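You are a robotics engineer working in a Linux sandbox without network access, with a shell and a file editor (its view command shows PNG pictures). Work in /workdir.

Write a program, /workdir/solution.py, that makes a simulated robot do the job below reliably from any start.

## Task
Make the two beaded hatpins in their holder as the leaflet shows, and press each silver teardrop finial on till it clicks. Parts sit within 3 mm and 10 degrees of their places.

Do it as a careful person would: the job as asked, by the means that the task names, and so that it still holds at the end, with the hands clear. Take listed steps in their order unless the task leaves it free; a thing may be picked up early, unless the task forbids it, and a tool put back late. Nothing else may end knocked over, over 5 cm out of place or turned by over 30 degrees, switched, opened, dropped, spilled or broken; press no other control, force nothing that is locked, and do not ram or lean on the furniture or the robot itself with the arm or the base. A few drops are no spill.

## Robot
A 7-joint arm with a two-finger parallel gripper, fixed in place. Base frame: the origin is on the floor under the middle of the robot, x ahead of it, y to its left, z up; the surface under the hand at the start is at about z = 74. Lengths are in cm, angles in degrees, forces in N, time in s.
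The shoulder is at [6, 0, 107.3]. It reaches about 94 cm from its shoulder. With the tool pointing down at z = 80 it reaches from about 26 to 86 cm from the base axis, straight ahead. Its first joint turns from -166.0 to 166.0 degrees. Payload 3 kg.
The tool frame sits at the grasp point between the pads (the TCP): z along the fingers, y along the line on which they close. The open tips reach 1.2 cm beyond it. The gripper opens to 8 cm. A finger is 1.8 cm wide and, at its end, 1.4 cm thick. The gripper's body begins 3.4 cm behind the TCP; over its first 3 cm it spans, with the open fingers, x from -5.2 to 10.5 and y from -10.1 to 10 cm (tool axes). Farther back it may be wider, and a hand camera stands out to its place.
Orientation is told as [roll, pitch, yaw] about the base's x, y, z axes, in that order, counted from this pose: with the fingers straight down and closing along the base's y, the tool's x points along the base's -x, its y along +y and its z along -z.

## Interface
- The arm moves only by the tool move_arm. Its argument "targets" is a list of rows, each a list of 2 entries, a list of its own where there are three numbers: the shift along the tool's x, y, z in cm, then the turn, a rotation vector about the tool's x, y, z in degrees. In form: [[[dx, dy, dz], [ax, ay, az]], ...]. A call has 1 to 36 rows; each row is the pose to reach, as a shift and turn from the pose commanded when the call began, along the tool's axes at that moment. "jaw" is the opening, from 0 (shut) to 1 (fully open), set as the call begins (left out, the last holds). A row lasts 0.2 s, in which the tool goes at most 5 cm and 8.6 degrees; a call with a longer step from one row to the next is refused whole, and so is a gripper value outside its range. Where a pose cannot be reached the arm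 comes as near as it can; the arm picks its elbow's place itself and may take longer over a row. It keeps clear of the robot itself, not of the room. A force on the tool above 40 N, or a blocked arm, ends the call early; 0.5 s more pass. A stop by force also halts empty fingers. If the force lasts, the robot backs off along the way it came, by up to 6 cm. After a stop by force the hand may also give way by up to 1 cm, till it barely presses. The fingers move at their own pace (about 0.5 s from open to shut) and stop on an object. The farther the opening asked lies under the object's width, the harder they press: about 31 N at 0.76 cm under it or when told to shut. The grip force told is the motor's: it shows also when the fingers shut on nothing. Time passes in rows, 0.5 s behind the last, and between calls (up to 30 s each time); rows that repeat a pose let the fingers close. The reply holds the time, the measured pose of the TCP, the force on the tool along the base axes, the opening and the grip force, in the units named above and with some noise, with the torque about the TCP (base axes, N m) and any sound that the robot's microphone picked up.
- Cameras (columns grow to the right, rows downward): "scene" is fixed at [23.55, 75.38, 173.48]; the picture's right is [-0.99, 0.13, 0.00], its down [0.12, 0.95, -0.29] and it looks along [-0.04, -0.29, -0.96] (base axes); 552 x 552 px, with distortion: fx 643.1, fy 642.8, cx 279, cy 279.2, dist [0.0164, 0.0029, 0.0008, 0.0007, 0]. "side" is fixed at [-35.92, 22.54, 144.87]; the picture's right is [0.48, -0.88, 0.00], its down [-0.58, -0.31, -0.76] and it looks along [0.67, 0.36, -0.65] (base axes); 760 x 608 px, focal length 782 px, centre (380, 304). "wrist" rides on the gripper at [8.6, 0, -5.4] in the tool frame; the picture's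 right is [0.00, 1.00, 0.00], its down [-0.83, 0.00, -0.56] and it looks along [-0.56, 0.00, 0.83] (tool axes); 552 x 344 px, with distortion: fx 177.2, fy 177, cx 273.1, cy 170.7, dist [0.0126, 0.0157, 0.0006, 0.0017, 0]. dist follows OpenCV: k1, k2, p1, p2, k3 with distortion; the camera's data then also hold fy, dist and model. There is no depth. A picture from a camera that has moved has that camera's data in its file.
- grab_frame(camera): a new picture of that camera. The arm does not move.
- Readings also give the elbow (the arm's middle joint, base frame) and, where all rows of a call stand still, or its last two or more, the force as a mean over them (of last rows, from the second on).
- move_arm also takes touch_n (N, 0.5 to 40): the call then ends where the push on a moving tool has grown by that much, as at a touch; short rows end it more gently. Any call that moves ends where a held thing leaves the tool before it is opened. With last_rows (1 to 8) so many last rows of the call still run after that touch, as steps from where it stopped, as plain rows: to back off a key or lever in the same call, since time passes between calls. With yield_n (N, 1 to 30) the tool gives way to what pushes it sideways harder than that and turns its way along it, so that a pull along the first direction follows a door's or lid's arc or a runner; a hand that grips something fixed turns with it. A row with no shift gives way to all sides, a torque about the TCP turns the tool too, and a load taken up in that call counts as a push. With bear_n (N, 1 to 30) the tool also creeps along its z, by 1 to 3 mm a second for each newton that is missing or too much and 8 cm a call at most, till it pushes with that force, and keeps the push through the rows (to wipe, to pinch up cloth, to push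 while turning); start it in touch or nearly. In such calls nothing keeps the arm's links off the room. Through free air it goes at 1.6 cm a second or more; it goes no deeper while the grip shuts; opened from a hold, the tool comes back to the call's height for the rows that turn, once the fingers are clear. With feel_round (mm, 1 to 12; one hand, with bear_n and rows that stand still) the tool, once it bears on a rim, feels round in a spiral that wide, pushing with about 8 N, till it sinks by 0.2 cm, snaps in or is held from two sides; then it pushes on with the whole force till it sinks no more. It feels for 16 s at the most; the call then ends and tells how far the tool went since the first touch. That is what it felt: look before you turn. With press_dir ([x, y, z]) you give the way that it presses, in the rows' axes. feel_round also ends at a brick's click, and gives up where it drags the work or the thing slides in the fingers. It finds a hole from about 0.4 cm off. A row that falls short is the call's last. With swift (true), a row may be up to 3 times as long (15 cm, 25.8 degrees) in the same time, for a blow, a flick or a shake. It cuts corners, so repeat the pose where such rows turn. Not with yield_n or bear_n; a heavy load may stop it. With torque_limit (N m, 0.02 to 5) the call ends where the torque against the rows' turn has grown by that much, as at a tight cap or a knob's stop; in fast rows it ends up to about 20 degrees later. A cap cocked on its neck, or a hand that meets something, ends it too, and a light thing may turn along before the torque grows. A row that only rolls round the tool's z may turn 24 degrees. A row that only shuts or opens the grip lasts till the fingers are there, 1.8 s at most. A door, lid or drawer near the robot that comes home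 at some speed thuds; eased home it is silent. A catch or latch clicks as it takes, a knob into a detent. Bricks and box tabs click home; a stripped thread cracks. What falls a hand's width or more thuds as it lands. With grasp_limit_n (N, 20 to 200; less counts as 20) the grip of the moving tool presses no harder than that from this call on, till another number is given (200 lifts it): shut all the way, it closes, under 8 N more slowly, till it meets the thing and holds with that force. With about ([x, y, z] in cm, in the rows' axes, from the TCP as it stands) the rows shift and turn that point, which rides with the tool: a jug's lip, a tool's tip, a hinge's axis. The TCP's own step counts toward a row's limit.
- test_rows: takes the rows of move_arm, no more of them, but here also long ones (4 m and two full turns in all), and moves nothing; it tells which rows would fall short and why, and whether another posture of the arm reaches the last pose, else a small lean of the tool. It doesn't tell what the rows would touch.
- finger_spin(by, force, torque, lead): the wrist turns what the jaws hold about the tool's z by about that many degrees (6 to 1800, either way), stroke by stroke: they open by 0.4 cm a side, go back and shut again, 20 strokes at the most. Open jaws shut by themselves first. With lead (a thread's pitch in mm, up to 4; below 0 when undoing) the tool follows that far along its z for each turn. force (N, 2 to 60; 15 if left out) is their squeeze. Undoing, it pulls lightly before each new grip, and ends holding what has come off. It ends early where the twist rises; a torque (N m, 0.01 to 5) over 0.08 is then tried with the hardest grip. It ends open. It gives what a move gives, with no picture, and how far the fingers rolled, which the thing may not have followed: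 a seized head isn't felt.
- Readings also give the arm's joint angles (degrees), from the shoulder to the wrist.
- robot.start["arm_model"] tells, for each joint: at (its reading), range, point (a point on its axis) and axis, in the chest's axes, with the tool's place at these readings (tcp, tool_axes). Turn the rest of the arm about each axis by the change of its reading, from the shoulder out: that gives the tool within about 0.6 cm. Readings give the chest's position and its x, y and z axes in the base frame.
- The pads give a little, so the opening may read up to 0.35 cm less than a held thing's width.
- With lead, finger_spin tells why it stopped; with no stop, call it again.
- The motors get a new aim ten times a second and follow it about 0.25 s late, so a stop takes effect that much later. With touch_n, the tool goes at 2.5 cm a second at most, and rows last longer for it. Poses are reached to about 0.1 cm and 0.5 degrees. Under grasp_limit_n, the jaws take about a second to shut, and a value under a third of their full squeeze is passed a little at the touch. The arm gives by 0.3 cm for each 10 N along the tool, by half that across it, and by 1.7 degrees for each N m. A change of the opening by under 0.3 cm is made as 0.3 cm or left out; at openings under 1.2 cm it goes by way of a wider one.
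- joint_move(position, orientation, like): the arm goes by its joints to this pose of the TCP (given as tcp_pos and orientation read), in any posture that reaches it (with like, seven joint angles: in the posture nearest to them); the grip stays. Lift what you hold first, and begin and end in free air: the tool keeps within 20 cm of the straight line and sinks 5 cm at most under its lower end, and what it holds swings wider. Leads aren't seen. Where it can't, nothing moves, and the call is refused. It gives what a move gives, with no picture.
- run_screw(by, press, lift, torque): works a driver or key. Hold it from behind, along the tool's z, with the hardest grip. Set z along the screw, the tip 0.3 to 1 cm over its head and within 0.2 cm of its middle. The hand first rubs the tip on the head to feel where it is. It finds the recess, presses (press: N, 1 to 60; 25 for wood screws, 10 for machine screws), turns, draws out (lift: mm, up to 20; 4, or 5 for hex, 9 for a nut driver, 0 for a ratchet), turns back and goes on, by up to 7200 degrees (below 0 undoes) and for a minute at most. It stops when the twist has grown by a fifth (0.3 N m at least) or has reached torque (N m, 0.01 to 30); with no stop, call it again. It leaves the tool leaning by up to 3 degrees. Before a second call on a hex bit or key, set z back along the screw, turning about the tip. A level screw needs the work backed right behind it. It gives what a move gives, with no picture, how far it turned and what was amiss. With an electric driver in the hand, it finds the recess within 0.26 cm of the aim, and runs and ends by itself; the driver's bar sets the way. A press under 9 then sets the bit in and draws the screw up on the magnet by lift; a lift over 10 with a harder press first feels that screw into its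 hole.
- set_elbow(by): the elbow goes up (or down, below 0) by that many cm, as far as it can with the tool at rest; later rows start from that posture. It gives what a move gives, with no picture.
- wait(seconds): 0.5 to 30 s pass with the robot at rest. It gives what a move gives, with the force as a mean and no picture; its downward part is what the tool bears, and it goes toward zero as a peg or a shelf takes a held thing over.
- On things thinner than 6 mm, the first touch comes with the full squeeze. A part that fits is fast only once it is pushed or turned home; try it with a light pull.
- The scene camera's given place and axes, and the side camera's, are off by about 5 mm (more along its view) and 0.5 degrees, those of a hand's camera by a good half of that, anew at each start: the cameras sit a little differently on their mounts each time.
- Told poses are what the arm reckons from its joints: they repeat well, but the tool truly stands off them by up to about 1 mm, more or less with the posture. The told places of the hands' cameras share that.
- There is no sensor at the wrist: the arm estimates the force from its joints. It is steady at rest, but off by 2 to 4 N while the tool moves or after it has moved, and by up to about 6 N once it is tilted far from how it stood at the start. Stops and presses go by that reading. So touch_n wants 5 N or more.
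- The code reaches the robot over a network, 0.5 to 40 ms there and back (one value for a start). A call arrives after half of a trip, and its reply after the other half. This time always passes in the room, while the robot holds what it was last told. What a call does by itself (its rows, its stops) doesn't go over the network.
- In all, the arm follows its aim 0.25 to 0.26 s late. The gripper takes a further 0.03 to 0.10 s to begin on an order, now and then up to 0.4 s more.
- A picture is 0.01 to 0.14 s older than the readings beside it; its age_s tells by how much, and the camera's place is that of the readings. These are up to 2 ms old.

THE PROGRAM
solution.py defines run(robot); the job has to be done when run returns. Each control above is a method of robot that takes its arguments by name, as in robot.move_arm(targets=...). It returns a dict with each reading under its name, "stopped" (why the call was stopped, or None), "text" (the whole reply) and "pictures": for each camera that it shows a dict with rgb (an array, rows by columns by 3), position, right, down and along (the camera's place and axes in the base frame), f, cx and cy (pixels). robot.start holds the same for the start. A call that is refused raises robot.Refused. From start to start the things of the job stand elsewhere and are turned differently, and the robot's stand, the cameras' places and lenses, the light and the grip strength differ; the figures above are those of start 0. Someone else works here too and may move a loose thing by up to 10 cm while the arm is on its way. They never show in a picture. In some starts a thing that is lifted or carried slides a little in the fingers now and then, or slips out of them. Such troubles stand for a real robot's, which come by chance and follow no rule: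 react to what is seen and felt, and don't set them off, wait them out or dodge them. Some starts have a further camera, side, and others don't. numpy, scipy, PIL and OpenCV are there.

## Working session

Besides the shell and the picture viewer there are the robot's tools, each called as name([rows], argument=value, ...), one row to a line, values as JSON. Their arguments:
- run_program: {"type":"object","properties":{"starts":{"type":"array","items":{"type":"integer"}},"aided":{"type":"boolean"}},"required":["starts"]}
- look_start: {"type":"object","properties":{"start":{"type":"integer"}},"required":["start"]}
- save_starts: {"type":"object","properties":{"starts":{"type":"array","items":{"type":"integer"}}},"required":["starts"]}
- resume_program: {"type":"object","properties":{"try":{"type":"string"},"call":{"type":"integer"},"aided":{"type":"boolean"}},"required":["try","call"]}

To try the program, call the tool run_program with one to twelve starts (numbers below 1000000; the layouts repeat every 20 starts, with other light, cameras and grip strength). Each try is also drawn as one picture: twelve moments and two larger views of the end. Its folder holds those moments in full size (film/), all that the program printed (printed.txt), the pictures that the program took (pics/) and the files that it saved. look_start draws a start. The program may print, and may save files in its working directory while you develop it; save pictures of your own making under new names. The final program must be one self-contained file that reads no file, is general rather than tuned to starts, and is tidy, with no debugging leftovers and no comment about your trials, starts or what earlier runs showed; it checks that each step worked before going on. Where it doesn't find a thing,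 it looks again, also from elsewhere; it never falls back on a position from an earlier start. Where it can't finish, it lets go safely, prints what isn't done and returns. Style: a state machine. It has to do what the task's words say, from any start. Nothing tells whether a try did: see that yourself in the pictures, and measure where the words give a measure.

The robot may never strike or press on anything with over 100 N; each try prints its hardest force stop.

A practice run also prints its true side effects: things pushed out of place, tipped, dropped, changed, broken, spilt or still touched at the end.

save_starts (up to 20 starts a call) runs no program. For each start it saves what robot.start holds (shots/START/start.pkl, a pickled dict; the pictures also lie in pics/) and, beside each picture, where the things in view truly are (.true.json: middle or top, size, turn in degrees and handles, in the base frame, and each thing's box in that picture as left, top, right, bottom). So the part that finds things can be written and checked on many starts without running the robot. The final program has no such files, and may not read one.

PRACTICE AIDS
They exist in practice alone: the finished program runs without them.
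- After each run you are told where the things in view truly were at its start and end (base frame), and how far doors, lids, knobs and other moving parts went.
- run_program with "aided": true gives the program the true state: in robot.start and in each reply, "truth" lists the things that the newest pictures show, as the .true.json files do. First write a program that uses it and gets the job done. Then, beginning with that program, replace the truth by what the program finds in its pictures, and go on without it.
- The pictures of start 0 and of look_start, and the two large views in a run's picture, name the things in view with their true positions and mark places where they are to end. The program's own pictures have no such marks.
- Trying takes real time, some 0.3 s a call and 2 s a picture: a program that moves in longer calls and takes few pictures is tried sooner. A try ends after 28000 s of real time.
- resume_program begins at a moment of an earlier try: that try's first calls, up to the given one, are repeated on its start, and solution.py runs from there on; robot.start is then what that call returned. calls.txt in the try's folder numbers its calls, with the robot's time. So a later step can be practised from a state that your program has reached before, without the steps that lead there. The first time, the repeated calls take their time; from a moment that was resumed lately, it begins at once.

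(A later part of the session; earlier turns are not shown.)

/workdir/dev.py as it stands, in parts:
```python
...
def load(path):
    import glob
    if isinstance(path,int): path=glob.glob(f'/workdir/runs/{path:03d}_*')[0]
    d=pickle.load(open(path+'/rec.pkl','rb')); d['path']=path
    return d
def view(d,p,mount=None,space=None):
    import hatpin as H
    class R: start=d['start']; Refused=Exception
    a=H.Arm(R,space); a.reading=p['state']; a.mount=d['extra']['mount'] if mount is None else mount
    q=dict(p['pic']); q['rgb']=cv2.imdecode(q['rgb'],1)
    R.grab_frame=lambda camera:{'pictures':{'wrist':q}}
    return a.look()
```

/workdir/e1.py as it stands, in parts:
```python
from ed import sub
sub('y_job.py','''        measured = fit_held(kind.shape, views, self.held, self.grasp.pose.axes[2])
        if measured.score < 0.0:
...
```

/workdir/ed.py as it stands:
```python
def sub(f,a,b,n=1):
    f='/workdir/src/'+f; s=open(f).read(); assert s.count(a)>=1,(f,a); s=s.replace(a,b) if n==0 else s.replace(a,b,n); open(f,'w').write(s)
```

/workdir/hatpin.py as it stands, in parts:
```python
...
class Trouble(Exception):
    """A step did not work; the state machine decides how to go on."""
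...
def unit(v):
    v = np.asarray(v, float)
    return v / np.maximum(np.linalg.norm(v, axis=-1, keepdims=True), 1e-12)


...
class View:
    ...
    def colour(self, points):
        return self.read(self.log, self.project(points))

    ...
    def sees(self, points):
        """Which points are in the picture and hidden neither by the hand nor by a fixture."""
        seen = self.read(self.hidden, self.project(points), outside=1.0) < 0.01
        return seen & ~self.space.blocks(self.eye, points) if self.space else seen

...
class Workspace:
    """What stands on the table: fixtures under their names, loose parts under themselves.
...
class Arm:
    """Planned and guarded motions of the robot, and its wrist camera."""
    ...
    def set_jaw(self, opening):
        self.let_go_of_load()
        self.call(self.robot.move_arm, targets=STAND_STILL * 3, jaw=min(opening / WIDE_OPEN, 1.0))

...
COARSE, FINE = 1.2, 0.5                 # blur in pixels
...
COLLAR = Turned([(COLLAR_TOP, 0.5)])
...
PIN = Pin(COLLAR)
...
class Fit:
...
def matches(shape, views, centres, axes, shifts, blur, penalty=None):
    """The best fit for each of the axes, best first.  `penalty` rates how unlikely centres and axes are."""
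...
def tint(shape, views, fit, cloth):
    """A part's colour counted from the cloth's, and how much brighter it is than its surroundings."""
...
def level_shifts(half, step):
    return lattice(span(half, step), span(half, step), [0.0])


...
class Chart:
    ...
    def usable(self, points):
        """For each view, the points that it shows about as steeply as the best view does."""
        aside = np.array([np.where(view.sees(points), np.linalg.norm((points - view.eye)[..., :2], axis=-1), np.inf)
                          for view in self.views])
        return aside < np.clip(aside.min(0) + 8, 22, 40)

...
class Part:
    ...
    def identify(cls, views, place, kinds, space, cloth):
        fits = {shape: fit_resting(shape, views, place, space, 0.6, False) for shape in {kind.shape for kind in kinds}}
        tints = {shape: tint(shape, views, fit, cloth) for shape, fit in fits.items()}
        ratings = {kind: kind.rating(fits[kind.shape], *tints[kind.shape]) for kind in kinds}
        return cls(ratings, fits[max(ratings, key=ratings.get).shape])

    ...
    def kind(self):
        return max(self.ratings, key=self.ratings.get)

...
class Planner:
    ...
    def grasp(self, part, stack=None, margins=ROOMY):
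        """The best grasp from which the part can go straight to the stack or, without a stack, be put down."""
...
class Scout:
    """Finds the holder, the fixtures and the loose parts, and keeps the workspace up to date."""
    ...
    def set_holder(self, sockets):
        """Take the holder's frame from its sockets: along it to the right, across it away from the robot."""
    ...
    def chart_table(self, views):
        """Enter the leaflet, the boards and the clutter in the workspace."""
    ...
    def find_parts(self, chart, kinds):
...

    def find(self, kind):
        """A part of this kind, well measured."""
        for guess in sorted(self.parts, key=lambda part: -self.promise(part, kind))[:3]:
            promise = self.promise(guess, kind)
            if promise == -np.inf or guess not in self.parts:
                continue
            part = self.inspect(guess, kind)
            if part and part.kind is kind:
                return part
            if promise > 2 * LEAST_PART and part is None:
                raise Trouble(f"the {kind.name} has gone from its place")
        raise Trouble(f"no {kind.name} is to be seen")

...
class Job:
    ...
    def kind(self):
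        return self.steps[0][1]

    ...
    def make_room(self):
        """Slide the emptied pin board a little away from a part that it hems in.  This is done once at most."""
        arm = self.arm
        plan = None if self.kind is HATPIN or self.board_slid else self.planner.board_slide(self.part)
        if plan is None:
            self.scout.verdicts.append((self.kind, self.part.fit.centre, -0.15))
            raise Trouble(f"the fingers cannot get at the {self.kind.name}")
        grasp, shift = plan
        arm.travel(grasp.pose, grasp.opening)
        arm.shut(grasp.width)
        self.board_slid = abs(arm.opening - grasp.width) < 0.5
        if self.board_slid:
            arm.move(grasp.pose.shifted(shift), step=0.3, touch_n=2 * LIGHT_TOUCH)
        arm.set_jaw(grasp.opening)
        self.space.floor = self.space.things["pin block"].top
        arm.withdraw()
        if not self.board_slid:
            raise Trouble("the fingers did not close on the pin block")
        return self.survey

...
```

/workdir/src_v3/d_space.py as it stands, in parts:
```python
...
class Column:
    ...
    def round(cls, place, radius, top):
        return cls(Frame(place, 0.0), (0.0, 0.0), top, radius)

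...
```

View /workdir/v/m.png

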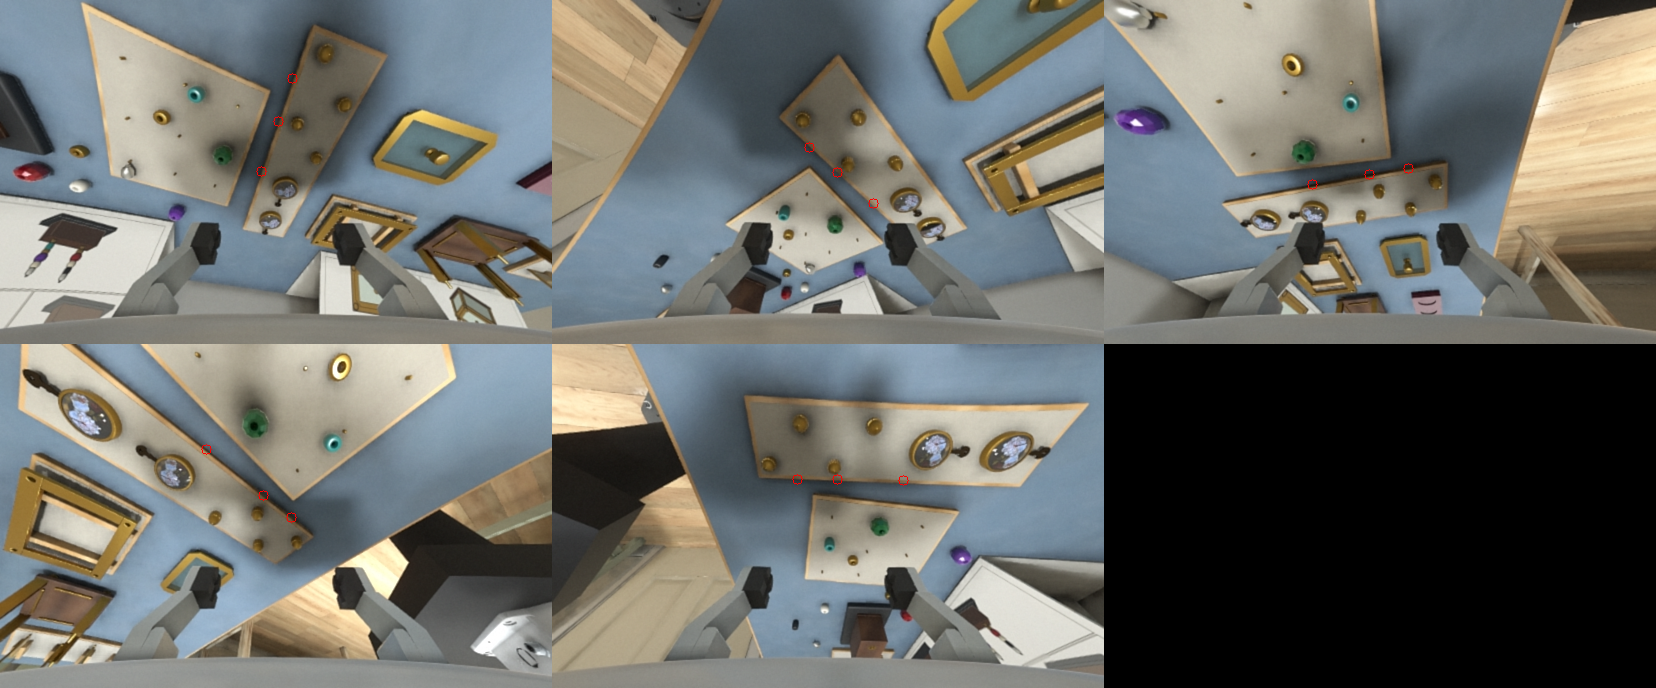

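```bash
cd /workdir; cat src/g_chart.py src/d_space.py
```

```text
# ---------------------------------------------------------------------------------------------- the table

def rim(half, sides=((0, 1), (0, -1), (1, 1), (1, -1))):
    """Points just inside and just outside the chosen sides of a rectangle."""
    inside, outside = [], []
    for k, sign in sides:
        for offset in (0.1, 0.3, 0.5):
            points = np.zeros((len(span(half[1 - k] - 0.5, 0.4)), 2))
            points[:, 1 - k] = span(half[1 - k] - 0.5, 0.4)
            inside.append(points + sign * (half[k] - offset) * np.eye(2)[k])
            outside.append(points + sign * (half[k] + offset) * np.eye(2)[k])
    return np.vstack(inside), np.vstack(outside)


class Chart:
    """The table round the holder as seen from above, drawn from several pictures."""
    cell = 0.2
    corner = np.array([-48.0, -27.0])

    def __init__(self, frame, views, space):
        self.frame, self.views, self.space = frame, views, space
        self.along, self.across = np.meshgrid(*(np.arange(low, -low, self.cell) for low in self.corner))
        self.points = frame.at(self.along, self.across, BOARD_HEIGHT)
        colours = np.array([view.colour(self.points) for view in views])
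        usable = self.usable(self.points)
        middle = usable & (np.abs(self.along) < 30) & (np.abs(self.across + 5) < 15)
        self.cloth = np.median(colours[middle], 0)
        warmth = (colours - self.cloth) @ np.float32([1, 0, -1])
        self.warm = np.clip((np.where(usable, warmth, np.inf).min(0) - 0.04) / 0.1, 0, 1).astype(np.float32)
        self.warm[~usable.any(0)] = 0.5

    def pixels(self, points):
        return (self.frame.local(points)[..., :2] - self.corner) / self.cell

    def usable(self, points):
        """For each view, the points that it shows about as steeply as the best view does."""
        aside = np.array([np.where(view.sees(points), np.linalg.norm((points - view.eye)[..., :2], axis=-1), np.inf)
                          for view in self.views])
        return aside < np.clip(aside.min(0) + 8, 22, 40)

    def find_outline(self, inside, outside, yaws, allowed):
        """The frame in which the points `inside` are most unlike the table and those `outside` most like it."""
        points = np.vstack([inside, outside])
        weights = np.repeat([1 / len(inside), -1 / len(outside)], [len(inside), len(outside)])
        reach = int(np.linalg.norm(points, axis=1).max() / self.cell) + 2
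        best = (-np.inf, None)
        for yaw in yaws:
            cells = np.round(points @ turn(2, yaw)[:2, :2].T / self.cell).astype(int) + reach
            kernel = np.zeros((2 * reach + 1,) * 2, np.float32)
            np.add.at(kernel, (cells[:, 1], cells[:, 0]), weights)
            scores = np.where(allowed, cv2.filter2D(self.warm, -1, kernel, borderType=cv2.BORDER_REPLICATE), -1)
            if scores.max() > best[0]:
                cell = np.unravel_index(scores.argmax(), scores.shape)
                best = (scores.max(), Frame(self.points[cell] - BOARD_HEIGHT * UP, self.frame.yaw + yaw))
        for step in (0.12, 0.04):
            frames = [Frame(best[1].at(a, b), best[1].yaw + c)
                      for a, b, c in lattice(span(2 * step, step), span(2 * step, step), span(12 * step, 4 * step))]
            scores = [View.read(self.warm, self.pixels(frame.at(*points.T))) @ weights for frame in frames]
            best = (max(scores), frames[np.argmax(scores)])
        return best

    def find_leaflet(self):
        inside, outside = rim((LEAFLET_HALF_WIDTH, 0.0), [(1, -1)])
        ends = lattice([-1, 1], span(1.5, 0.1) + LEAFLET_HALF_WIDTH + 1.7)
        outside = np.vstack([outside, np.stack([ends[:, 0] * ends[:, 1], np.full(len(ends), 0.4)], -1)])
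        score, frame = self.find_outline(inside, outside, span(15, 1.5), (self.across > 7) & (np.abs(self.along) < 20))
        return frame if score > 0.5 else None

    def find_board(self, half, other=None):
        allowed = ~other.covers(self.points, BEAD_BOARD, 3) if other else np.ones(self.warm.shape, bool)
        score, frame = self.find_outline(*rim(half), np.arange(-90, 90, 2.5), allowed)
        return frame if score > 0.5 else None

    def find_pin_board(self, bead_board):
        """The pin board's frame, turned so that its wooden block lies on the positive side."""
        frame = self.find_board(PIN_BOARD, bead_board)
        if frame is None:
            return None

        def woodiness(board):
            top = board.at(*(lattice([-4, -1, 0, 1, 4], [-0.8, 0, 0.8]) + [0, PIN_BLOCK_OFFSET]).T, PIN_BLOCK[2])
            return np.mean([view.colour(point) @ [1, 0, -1] for view, usable in zip(self.views, self.usable(top))
                            for point in top[usable]] or [0])

        return max((frame, Frame(frame.origin, frame.yaw + 180)), key=woodiness)

    def find_clutter(self):
        """Large patches that are neither table nor one of the fixtures known to the workspace."""
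        regions, _ = ndimage.label(cv2.blur(self.warm, (3, 3)) < 0.55)
        mask = (regions == 0) | (np.bincount(regions.ravel())[regions] * self.cell ** 2 < 150)
        mask &= self.space.things["leaflet"].gap(self.points) > 1.0
        for thing in self.space.fixtures():
            mask &= thing.aside(self.points) > 1.0
        return cv2.morphologyEx(mask.astype(np.uint8), cv2.MORPH_OPEN, np.ones((15, 15), np.uint8)) > 0

    def find_places(self, holes):
        """Where parts may lie: on the table, on the boards, or on the two blocks beside their `holes`."""
        points = self.points.copy()
        points[..., 2] = self.space.support(points) + 0.7
        places = self.find_blobs(points, self.space.gap(points, ["floor", "pegs"]) > 0.4, 24)
        for block in self.space.things["holder"], self.space.things["pin block"]:
            points = self.points + (block.top + 0.7 - self.points[0, 0, 2]) * UP
            beside = np.linalg.norm((points[..., None, :] - holes)[..., :2], axis=-1).min(-1) > 1.2
            places += self.find_blobs(points, beside & (block.aside(points) < 0), 3)
        return places

    def find_blobs(self, points, allowed, most):
        """Those of the allowed points that have edges all round them at about a bead's radius."""
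        window = tuple(slice(max(cells.min() - 8, 0), cells.max() + 9) for cells in np.nonzero(allowed))
        points, allowed = points[window], allowed[window]
        angles = np.arange(0, 180, 22.5)
        usable, total = self.usable(points), np.zeros(allowed.shape)
        for view, seen in zip(self.views, usable):
            pixels = view.project(points).astype(np.float32)
            down, right = np.gradient(pixels, axis=(0, 1))
            spokes = []
            for cosine, sine, _ in map(heading, angles):
                edges = view.edges(pixels, unit(cosine * down - sine * right), FINE).astype(np.float32)
                spoke = np.zeros((13, 13), np.uint8)
                cv2.line(spoke, *(np.round(6 + r * np.array([cosine, sine])).astype(int).tolist() for r in (2.6, 6)), 1)
                spokes += [cv2.dilate(edges, way, borderValue=0) for way in (spoke, spoke[::-1, ::-1].copy())]
            total += np.sort(spokes, 0)[:9].mean(0) * seen
        score = cv2.blur(total / (usable.sum(0) + 0.2), (3, 3)) * allowed
        return [points[tuple(peak)] for peak in local_peaks(score, 9, 0.1, most)]


# ---------------------------------------------------------------------------------------------- free space

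def corner_gap(aside, above):
    return np.where((aside > 0) & (above > 0), np.hypot(aside, above), np.maximum(aside, above))


@dataclass
class Column:
    """An upright box with rounded corners; `top` is a height in the base frame."""
    frame: Frame
    half: tuple
    top: float
    radius: float = 0.0

    def aside(self, points):
        beyond = np.abs(self.frame.local(points)[..., :2]) - self.half[:2]
        return np.linalg.norm(np.maximum(beyond, 0), axis=-1) + np.minimum(beyond.max(-1), 0) - self.radius

    def gap(self, points):
        return corner_gap(self.aside(points), points[..., 2] - self.top)

    def blocks(self, eye, points):
        """Which points it hides from an eye."""
        start, ends = self.frame.local(eye), self.frame.local(points)
        high = np.append(np.add(self.half[:2], self.radius), self.top - self.frame.origin[2])
        low = np.append(-high[:2], -1e3)
        first, second = ((side - start) / (ends - start + 1e-9) for side in (low, high))
        enter, leave = np.minimum(first, second).max(-1), np.maximum(first, second).min(-1)
        return (enter < leave) & (leave > 0) & ((1 - enter) * np.linalg.norm(ends - start, axis=-1) > 0.4)


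@dataclass
class Spire(Column):
    """A round column that narrows to `tip_radius` above its `shoulder`."""
    shoulder: float = 0.0
    tip_radius: float = 0.0

    def gap(self, points):
        aside = self.aside(points)
        return np.minimum(corner_gap(aside, points[..., 2] - self.shoulder),
                          corner_gap(aside + self.radius - self.tip_radius, points[..., 2] - self.top))


@dataclass
class Leaflet:
    """The leaflet, leaning back from its bottom edge, and the wall behind it."""
    frame: Frame
    half_width: float
    top: float = np.inf

    def gap(self, points):
        along, across, up = np.moveaxis(self.frame.local(points), -1, 0)
        sine, cosine = np.sin(np.radians(LEAFLET_LEAN)), np.cos(np.radians(LEAFLET_LEAN))
        face = np.maximum(up * sine - across * cosine, up - LEAFLET_LENGTH * cosine)
        return np.minimum(corner_gap(np.abs(along) - self.half_width, face), WALL_BEHIND_LEAFLET - across)


@dataclass
class Pegs:
    """The pegs of the bead board."""
    frame: Frame
    top: float

    def gap(self, points):
        local = self.frame.local(points)
        aside = np.hypot(*(np.abs(local[..., k:k + 1] - row).min(-1) for k, row in enumerate(PEG_ROWS)))
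        return corner_gap(aside - PEG_RADIUS, points[..., 2] - self.top)


class Clutter:
    """Cells of a chart that hold something other than the kit."""

    def __init__(self, chart, mask, top):
        self.chart, self.top = chart, top
        self.distance = (ndimage.distance_transform_edt(~mask) * chart.cell).astype(np.float32)

    def aside(self, points):
        return View.read(self.distance, self.chart.pixels(points)) - self.chart.cell / 2

    def gap(self, points):
        return corner_gap(self.aside(points), points[..., 2] - self.top)


class Workspace:
    """What stands on the table: fixtures under their names, loose parts under themselves.

    Nothing overhangs, so the way straight up from a free pose is free as well.
    """

    def __init__(self):
        self.table = NOMINAL_TABLE
        self.floor = NOMINAL_TABLE + TALLEST_PART
        self.things = {}

    def gap(self, points, ignore=(), far=3.0):
        """How far each point is from the nearest thing, up to `far`."""
        flat = points.reshape(-1, 3)
        gap = np.full(len(flat), float(far)) if "floor" in ignore else np.minimum(flat[:, 2] - self.floor, far)
        lowest, middle = flat[:, 2].min(), flat.mean(0)
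        reach = np.hypot(*(flat - middle)[:, :2].T).max() + far
        for name, thing in self.things.items():
            if name in ignore or lowest >= thing.top + far \
                    or (isinstance(thing, Column) and thing.aside(middle) > reach):
                continue
            low = flat[:, 2] < thing.top + far
            gap[low] = np.minimum(gap[low], thing.gap(flat[low]))
        return gap.reshape(points.shape[:-1])

    def fixtures(self):
        return [thing for name, thing in self.things.items() if isinstance(name, str) and isinstance(thing, Column)]

    def loose(self):
        return [name for name in self.things if not isinstance(name, str)]

    def blocks(self, eye, points):
        """Which points the holder, the pin block or a hatpin hides from an eye; a hatpin does not hide itself."""
        hidden = np.zeros(points.shape[:-1], bool)
        for thing in self.fixtures():
            if thing.top > self.table + 1:
                hidden |= thing.blocks(eye, points) & (not thing.radius or thing.aside(points) > 0.4)
        return hidden

    def in_sight(self, eyes, target):
        """From which eyes the way to a place is open."""
        blocked = [thing.blocks(eyes, target) for thing in self.fixtures() if thing.aside(target) > 0]
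        return ~np.any(blocked + [np.zeros(len(eyes), bool)], 0)

    def support(self, points):
        """The height of what a part near each point would lie on."""
        height = np.full(points.shape[:-1], self.table)
        for thing in self.fixtures():
            under = (thing.aside(points) < 0) & (thing.top < points[..., 2] + 1.2)
            height = np.where(under, np.maximum(height, thing.top), height)
        return height


def box_points(x, y, z, step):
    """Points on the faces of a box that spans the three given ranges."""
    points = lattice(*(np.linspace(low, high, int(np.ceil(abs(high - low) / step)) + 1) for low, high in (x, y, z)))
    return points[np.any((points == points.min(0)) | (points == points.max(0)), 1)]


def finger_boxes(opening):
    """The two fingertips, then the two thicker roots."""
    inner = opening / 2
    tips = [((-FINGER_HALF_WIDTH, FINGER_HALF_WIDTH), (side * inner, side * (inner + FINGER_THICKNESS)),
             (-0.8, FINGER_TIP)) for side in (-1, 1)]
    return tips + [((-1.1, 1.1), (side * inner, side * (inner + 2.8)), (PALM, -0.8)) for side in (-1, 1)]


@lru_cache(maxsize=None)
def finger_points(opening):
    return np.vstack([box_points(*box, step=0.5 if box[2][1] > 0 else 0.9) for box in finger_boxes(opening)])


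HAND_BODY = np.vstack([
    box_points((-2.2, 2.2), (-10.2, 10.2), (-9.0, PALM), 1.15),
    box_points((-2.6, 2.6), (-10.2, 10.2), (-15.5, -9.0), 2.2),
    box_points((-5.2, -2.2), (-2.0, 2.0), (-9.0, -5.0), 1.0),
    box_points((7.4, 10.6), (-1.4, 1.4), (-8.2, -4.5), 1.1),
    box_points((3.0, 6.6), (-1.0, 1.0), (-10.2, -6.6), 1.2),
    [radius * heading(angle) + depth * UP for angle in range(0, 360, 15)
     for radius, depth in ((3.3, -9.5), (4.5, -9.5), (4.5, -11), (4.5, -12.5), (4.5, -14), (4.8, -16))]])
```

```bash
cd /workdir; cat > t43.py <<'E'
import glob,dev,sys,numpy as np,hatpin as H,pickle
def scout(d):
    class R: start=d['start']; Refused=Exception
    sp=H.Workspace(); a=H.Arm(R,sp); s=H.Scout(a); s.set_holder(np.array(d['extra']['sockets'])); return s
def feats(views,fit):
    col=H.matches(H.COLLAR,views,fit.centre,fit.axis[None],H.level_shifts(.08,.04),H.FINE)[0].score
    along=fit.centre+np.arange(-3.5,6.6,.5)[:,None]*fit.axis; ds=[]
    for v in views:
        side=.45*H.unit(np.cross(fit.axis,fit.centre-v.eye)); ok=v.sees(along+side)&v.sees(along-side)
        ds+=list(np.linalg.norm(v.colour(along+side)-v.colour(along-side),axis=-1)[ok])
    return col,(np.median(ds) if ds else np.nan)
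if __name__=='__main__':
  for path in sorted(glob.glob('runs/*/rec.pkl'))[int(sys.argv[1])::2]:
    if int(path[5:8])<14: continue
    d=dev.load(path[:-8]); ev=d['extra']['ev']; first=True
    for i,e in enumerate(ev):
        if e['state']=='survey' and 'trouble' not in e and e['kind']=='hatpin':
            ps=[p for p in d['pics'] if p['tag']==i]
            lying={tuple(t['centre']) for p in ps for t in p['truth'] or [] if t['name']=='hatpin' and t['tilt']>40}
            if first and int(path[5:8])<34: first=False; continue
            first=False
            s=scout(d); s.space.floor=s.space.table+H.TALLEST_PART
            try: ch=s.chart_table([dev.view(d,p,space=s.space) for p in ps])
            except H.Trouble: continue
            s.find_parts(ch,H.SMALL_KINDS+[H.HATPIN])
            for p in s.parts:
                if p.kind is H.HATPIN and not p.slot:
                    views=[v for v,u in zip(ch.views,ch.usable(p.fit.centre[None])) if u[0]]
                    real=any(np.linalg.norm(np.array(c)-p.fit.centre)<2.5 for c in lying)
                    print('S',path[5:-8],i,'REAL' if real else 'false',round(p.rating,2),np.round(feats(views,p.fit),2),p.fit.centre.round(1),flush=True)
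            if lying: print('L',path[5:-8],i,lying)
        if e['state']=='choose_part' and e['kind']=='hatpin' and e['part'] and not e['part']['slot'] and 'trouble' not in e:
            ps=[p for p in d['pics'] if p['tag']==i][-3:]; f=e['part']['fit']; f=H.Fit(f['centre'],f['axis'],f['score'])
            lying={tuple(t['centre']) for p in ps for t in p['truth'] or [] if t['name']=='hatpin' and t['tilt']>40}
            real=any(np.linalg.norm(np.array(c)-f.centre)<2.5 for c in lying)
            print('C',path[5:-8],i,'REAL' if real else 'false',round(f.score,2),np.round(feats([dev.view(d,p) for p in ps],f),2),flush=True)
E
export OMP_NUM_THREADS=1 OPENBLAS_NUM_THREADS=1; (timeout 560 python3 t43.py 0 > v/a0.txt 2>&1 &  timeout 560 python3 t43.py 1 > v/a1.txt 2>&1; wait); cat v/a0.txt v/a1.txt | sort -k1,1 -k4,4 -k5,5r | cut -c1-130
```

```text
                                                                                  ~~~~~^^^^^^^^^^^^^
                             ~~~^^^^^^^^^^^^^^^^^^^^^^^
        ~~~~~~~~~^^^^^^^^^^^^^^^^^^^^^^^^^^^^^^^^^^^^^^^^^^^^^^^^^^^^^^^^^^^^^^^^^^^^^^^^^
    col=H.matches(H.COLLAR,views,fit.centre,fit.axis[None],H.level_shifts(.08,.04),H.FINE)[0].score
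    for centre, axis, row in zip(centres, axes, scores)]
    print('S',path[5:-8],i,'REAL' if real else 'false',round(p.rating,2),np.round(feats(views,p.fit),2),p.fit.centre.round(1),flus
  File "/workdir/t43.py", line 30, in <module>
  File "/workdir/t43.py", line 6, in feats
  File "/workdir/hatpin.py", line 980, in matches
  ret = ret.dtype.type(ret / rcount)
  return _methods._mean(a, axis=axis, dtype=dtype,
C 016_start21 21 REAL 0.89 [0.2  0.35]
C 016_start21 16 REAL 0.84 [0.21 0.27]
C 016_start21 25 REAL 0.74 [0.23 0.1 ]
C 020_start26 54 false 0.29 [0.09 0.81]
C 020_start26 30 false 0.28 [0.1 0.8]
L 016_start21 14 {(26.4, 47.3, 74.4)}
L 016_start21 19 {(26.4, 47.3, 74.4)}
L 014_start16 30 {(30.5, 31.9, 0.4)}
L 014_start16 34 {(30.5, 31.9, 0.4)}
L 014_start16 38 {(30.5, 31.9, 0.4)}
L 014_start16 42 {(30.5, 31.9, 0.4)}
L 014_start16 46 {(30.5, 31.9, 0.4)}
L 014_start16 50 {(30.5, 31.9, 0.4)}
L 020_start26 33 {(36.1, 64.7, 74.6)}
L 020_start26 37 {(36.1, 64.7, 74.6)}
L 020_start26 43 {(36.1, 64.7, 74.6)}
L 020_start26 47 {(36.1, 64.7, 74.6)}
L 020_start26 51 {(36.1, 64.7, 74.6)}
L 020_start26 57 {(36.1, 64.7, 74.6)}
L 020_start26 61 {(36.1, 64.7, 74.6)}
S 020_start26 57 REAL 0.66 [0.3 0.3] [37.  63.7 74.6]
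S 016_start21 19 REAL 0.65 [0.27 0.23] [27.8 47.6 74.5]
S 020_start26 33 REAL 0.62 [0.26 0.32] [37.  63.7 74.6]
S 020_start26 43 REAL 0.62 [0.23 0.3 ] [37.  63.7 74.5]
S 020_start26 51 REAL 0.58 [0.28 0.32] [37.  63.7 74.6]
S 020_start26 47 REAL 0.53 [0.19 0.35] [37.1 63.7 74.5]
S 016_start21 14 REAL 0.52 [0.3  0.12] [27.7 47.5 74.5]
S 020_start26 37 REAL 0.47 [0.2  0.31] [37.1 63.7 74.6]
S 020_start26 61 REAL 0.46 [0.19 0.3 ] [37.1 63.7 74.5]
S 016_start26 65 false 0.91 [0.03 0.37] [-2.9 63.3 75.4]
S 020_start24 11 false 0.65 [-0.03  0.6 ] [30.5 46.6 75.3]
S 020_start26 33 false 0.5 [0.01 0.78] [16.2 70.8 74.6]
S 044_start331 2 false 0.42 [0.1  0.59] [16.8 64.3 74.5]
S 020_start26 43 false 0.38 [0.13 1.2 ] [-14.5  46.4  74.6]
S 016_start26 10 false 0.36 [-0.04  0.64] [52.  62.  75.3]
S 016_start26 60 false 0.36 [-0.07  0.83] [28.  62.6 75.7]
S 020_start26 18 false 0.36 [0.12 1.31] [-14.5  46.5  74.6]
S 016_start26 63 false 0.35 [0.05 1.1 ] [22.8 72.7 74.6]
S 016_start26 60 false 0.34 [0.06 1.15] [-14.6  51.8  74.6]
S 020_start24 11 false 0.34 [0.14 0.96] [19.5 53.8 74.5]
S 020_start26 18 false 0.34 [0.07 1.55] [-14.6  51.5  74.5]
S 020_start26 51 false 0.34 [0.05 1.27] [-14.5  46.3  74.6]
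S 020_start26 51 false 0.34 [0.07 1.44] [-14.5  51.4  74.6]
S 016_start28 63 false 0.33 [0.   0.79] [18.2 68.8 74.6]
S 020_start26 27 false 0.33 [0.04 1.13] [-14.5  51.7  74.6]
S 014_start16 46 false 0.32 [0.06 0.61] [42.1 72.3 75.4]
S 014_start16 22 false 0.31 [0.18 1.01] [-24.9  56.3  74.6]
S 014_start16 46 false 0.31 [0.16 0.96] [-24.9  56.4  74.6]
S 016_start28 63 false 0.31 [-0.05  0.66] [41.2 70.2 75.4]
S 016_start26 10 false 0.3 [0.09 1.39] [-14.6  51.6  74.5]
S 044_start328 2 false 0.3 [-0.02  0.2 ] [23.3 59.6 75.6]
S 044_start328 2 false 0.3 [0.06 0.6 ] [50.7 71.3 75.3]
S 014_start16 22 false 0.29 [0.01 0.73] [42.1 72.4 75.4]
S 014_start16 38 false 0.29 [-0.07  0.55] [34.3 74.7 74.6]
S 016_start23 10 false 0.29 [0.02 0.69] [46.7 63.1 75.3]
S 020_start22 12 false 0.29 [0.33 0.08] [45.3 70.  78.1]
S 020_start26 27 false 0.29 [0.1  0.77] [-14.3  46.1  74.5]
S 020_start26 57 false 0.29 [0.   0.83] [16.1 70.6 74.7]
S 016_start21 19 false 0.28 [0.07 1.12] [-14.3  46.4  74.5]
S 016_start21 34 false 0.28 [0.34 0.05] [53.7 58.8 78.1]
S 016_start26 60 false 0.28 [-0.02  0.84] [46.7 67.1 75.3]
S 017_start48 14 false 0.28 [-0.02  0.41] [53.3 65.9 75.3]
S 020_start26 43 false 0.28 [0.05 1.4 ] [-14.4  51.5  74.6]
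S 044_start328 2 false 0.28 [-0.07  0.92] [27.9 67.3 75.7]
S 014_start16 34 false 0.27 [-0.    1.05] [-24.6  61.7  74.6]
S 016_start21 7 false 0.27 [-0.04  0.7 ] [53.3 47.4 75.3]
S 016_start26 60 false 0.26 [-0.04  0.92] [16.7 70.6 74.6]
S 016_start28 63 false 0.26 [0.06 1.1 ] [-19.5  51.3  74.7]
S 016_start21 7 false 0.25 [0.22 0.89] [-16.   40.7  74.5]
S 016_start26 63 false 0.25 [0.29 0.25] [48.8 63.8 78.1]
S 016_start26 65 false 0.25 [0.04 0.48] [47.5 67.1 75.4]
S 020_start26 27 false 0.25 [-0.03  0.6 ] [52.  64.1 75.3]
S 020_start26 51 false 0.25 [-0.02  0.65] [52.  64.  75.3]
S 016_start21 19 false 0.24 [0.05 1.15] [-14.2  41.3  74.5]
S 014_start16 34 false 0.23 [-0.  1.] [42.1 71.7 75.4]
S 014_start16 34 false 0.23 [0.08 1.14] [-24.5  56.3  74.6]
S 014_start16 34 false 0.23 [0.09 0.77] [ 4.3 75.3 75.4]
S 016_start26 60 false 0.23 [-0.04  0.68] [51.6 63.8 75.3]
S 020_start26 61 false 0.23 [0.01 0.78] [38.6 62.2 75.8]
S 016_start21 19 false 0.22 [0.06 0.82] [56.1 60.  75.3]
S 016_start28 63 false 0.22 [-0.06  0.53] [-21.9  78.   74.6]
S 034_start133 2 false 0.22 [-0.06  0.8 ] [25.3 62.3 75.6]
S 016_start28 13 false 0.21 [0.17 1.3 ] [-19.2  51.1  74.7]
S 017_start48 14 false 0.2 [-0.08  0.49] [49.2 71.6 75.3]
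S 020_start22 12 false 0.2 [-0.08  0.83] [35.3 71.4 75.3]
S 044_start322 2 false 0.2 [-0.03  0.74] [18.9 59.3 75.8]
S 020_start24 11 false 0.19 [0.03 1.4 ] [23.4 57.6 74.5]
S 020_start26 57 false 0.19 [-0.08  0.88] [31.6 62.4 75.7]
S 016_start21 7 false 0.18 [0.03 1.23] [-14.3  46.6  74.5]
S 016_start28 13 false 0.18 [-0.09  0.52] [49.4 71.7 75.4]
S 016_start28 13 false 0.18 [0.03 0.56] [49.8 68.9 78.2]
S 016_start21 34 false 0.17 [-0.08  0.76] [26.2 57.5 75.7]
S 016_start26 60 false 0.17 [-0.09  0.94] [47.2 61.7 78.1]
S 016_start26 63 false 0.17 [0.04 0.92] [51.  66.8 75.3]
S 017_start48 14 false 0.17 [0.04 0.56] [49.8 68.8 78.1]
S 016_start21 19 false 0.16 [-0.09  0.71] [30.9 57.4 75.7]
S 020_start26 51 false 0.16 [0.02 0.72] [16.4 70.4 74.6]
S 034_start135 2 false 0.16 [0.  0.3] [77.4 24.6 75.4]
S 020_start26 33 false 0.15 [-0.01  1.  ] [51.4 66.9 75.3]
S 020_start26 43 false 0.15 [0.06 0.55] [51.8 64.8 75.3]
S 034_start102 2 false 0.15 [0.04 0.29] [44.8 72.3 75.3]
S 014_start16 38 false 0.14 [-0.08  0.6 ] [42.4 70.4 75.4]
S 016_start21 14 false 0.14 [0.11 0.5 ] [54.1 59.5 78.1]
S 016_start26 10 false 0.14 [-0.05  0.59] [39.6 65.2 75.4]
S 016_start26 14 false 0.14 [-0.01  0.11] [51.1 65.5 75.3]
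S 016_start26 60 false 0.14 [0.1 0.7] [47.9 64.4 78.2]
S 016_start26 65 false 0.14 [0.15 0.39] [28.4 63.4 74.6]
S 020_start24 11 false 0.14 [0.   0.54] [79.1 24.  75.3]
S 020_start26 51 false 0.14 [-0.05  0.79] [48.8 61.8 78.1]
S 044_start320 13 false 0.14 [-0.05  0.55] [49.7 58.  75.3]
S 044_start320 2 false 0.14 [-0.04  0.57] [49.9 57.9 74.5]
S 044_start328 2 false 0.14 [0.15 0.58] [44.8 70.4 78.1]
S 016_start21 7 false 0.13 [-0.07  0.51] [ 1.8 52.2 74.5]
S 020_start22 4 false 0.13 [0.14 0.27] [39.8 70.1 78.1]
S 034_start135 2 false 0.13 [-0.04  0.5 ] [76.7 25.4 75.4]
S 044_start326 2 false 0.13 [-0.08  0.65] [39.3 57.3 74.5]
S 016_start26 10 false 0.12 [-0.02  0.64] [49.6 67.4 74.5]
S 016_start26 10 false 0.12 [-0.06  0.55] [33.4 62.3 75.7]
S 016_start28 63 false 0.12 [-0.08  0.84] [12.1 66.4 74.7]
S 016_start28 63 false 0.12 [0.1  0.52] [49.7 68.1 78.3]
S 020_start22 4 false 0.12 [-0.04  0.9 ] [21.4 67.5 75.7]
S 020_start24 11 false 0.12 [-0.04  0.56] [79.9 23.2 75.3]
S 020_start26 61 false 0.12 [-0.06  0.55] [52.2 65.  75.3]
S 044_start324 2 false 0.12 [-0.01  0.63] [80.7 22.7 75.3]
S 044_start328 2 false 0.12 [0.05 0.72] [51.4 65.5 78.1]
S 051_start104 2 false 0.12 [0.02 0.89] [81.3 23.4 75.3]
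S 016_start21 7 false 0.11 [-0.04  0.98] [31.1 57.5 75.7]
S 016_start26 14 false 0.11 [-0.04  0.58] [49.6 64.8 78.1]
S 020_start26 51 false 0.11 [-0.05  0.89] [41.7 62.  78.1]
S 034_start131 2 false 0.11 [0.1  0.57] [48.4 70.9 78.2]
S 043_start131 2 false 0.11 [0.08 0.47] [48.4 70.8 78.1]
S 016_start21 7 false 0.1 [-0.03  0.78] [47.3 56.  78.1]
S 020_start26 18 false 0.1 [-0.06  0.6 ] [33.4 62.3 75.7]
S 034_start102 2 false 0.1 [-0.07  1.22] [18.2 65.1 80.1]
S 044_start322 2 false 0.1 [-0.08  0.55] [39.6 73.5 75.4]
S 044_start322 2 false 0.1 [0.09 0.77] [26.3 59.3 75.8]
S 016_start26 14 false 0.09 [-0.05  0.57] [52.4 62.9 74.5]
S 016_start26 63 false 0.08 [-0.09  0.56] [51.5 63.6 75.4]
S 016_start28 13 false 0.08 [-0.04  0.65] [49.9 65.8 78.2]
S 020_start22 12 false 0.08 [-0.05  0.79] [42.2 73.6 75.3]
S 020_start22 4 false 0.08 [0.06 0.53] [44.1 70.7 78.1]
S 020_start26 22 false 0.08 [-0.07  0.56] [52.1 63.  75.4]
S 020_start26 22 false 0.08 [-0.07  0.6 ] [33.8 62.4 75.7]
S 044_start322 2 false 0.08 [0.08 0.54] [44.8 70.8 78.2]
S 044_start331 2 false 0.08 [0.08 0.5 ] [48.1 71.2 78.1]
S 014_start16 22 false 0.07 [0.02 0.56] [38.  72.6 78.2]
S 016_start21 14 false 0.07 [-0.01  0.76] [44.  57.  75.3]
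S 016_start21 7 false 0.07 [-0.05  0.81] [53.5 57.  78.1]
S 016_start28 17 false 0.07 [-0.07  0.69] [50.1 65.9 78.2]
S 020_start26 18 false 0.07 [0.  0.6] [39.6 66.5 75.3]
S 034_start131 2 false 0.07 [0.02 0.49] [49.1 70.9 78.1]
S 034_start135 2 false 0.07 [-0.05  0.65] [74.2 20.6 78. ]
S 043_start104 2 false 0.07 [0.08 0.45] [74.4 24.9 78.1]
S 014_start16 38 false 0.06 [-0.09  0.56] [38.9 72.7 78.2]
S 044_start320 2 false 0.06 [0.19 0.12] [42.9 53.9 78.1]
Traceback (most recent call last):
TypeError: 'numpy.float64' object is not iterable
```

```bash
cd /workdir; cat > e2.py <<'E'
from ed import sub
sub('h_kit.py','''        tints = {shape: tint(shape, views, fit, cloth) for shape, fit in fits.items()}
''','''        if PIN in fits:                 # a board's rim looks like a shaft, so the collar has to be seen as well
            collar = matches(COLLAR, views, fits[PIN].centre, fits[PIN].axis[None], level_shifts(0.08, 0.04), FINE)[0]
            fits[PIN].score = min(fits[PIN].score, 2.5 * collar.score)
        tints = {shape: tint(shape, views, fit, cloth) for shape, fit in fits.items()}
''')
sub('x_scout.py','''    def find(self, kind):
''','''    def doubt(self, part):
        """Prefer other sightings to one that could not be gripped."""
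        self.verdicts.append((part.kind, part.fit.centre, -0.3))

    def find(self, kind):
''')
sub('y_job.py','''            self.scout.verdicts.append((self.kind, self.part.fit.centre, -0.15))
''','''            self.scout.doubt(self.part)
''')
sub('y_job.py','''            arm.set_jaw(grasp.opening)
            raise Trouble(f"the fingers did not close on the {part.kind.name}")
''','''            arm.set_jaw(grasp.opening)
            self.scout.doubt(part)
            raise Trouble(f"the fingers did not close on the {part.kind.name}")
''')
E
python3 e2.py; ./build.sh; awk 'length>120' hatpin.py | wc -l; cat solution_drop.py; cp solution_drop.py solution.py
```

```text
0
import sys
sys.path.insert(0,'/workdir')
import devrun
def run(robot): devrun.run(robot,devrun.dropper)
```

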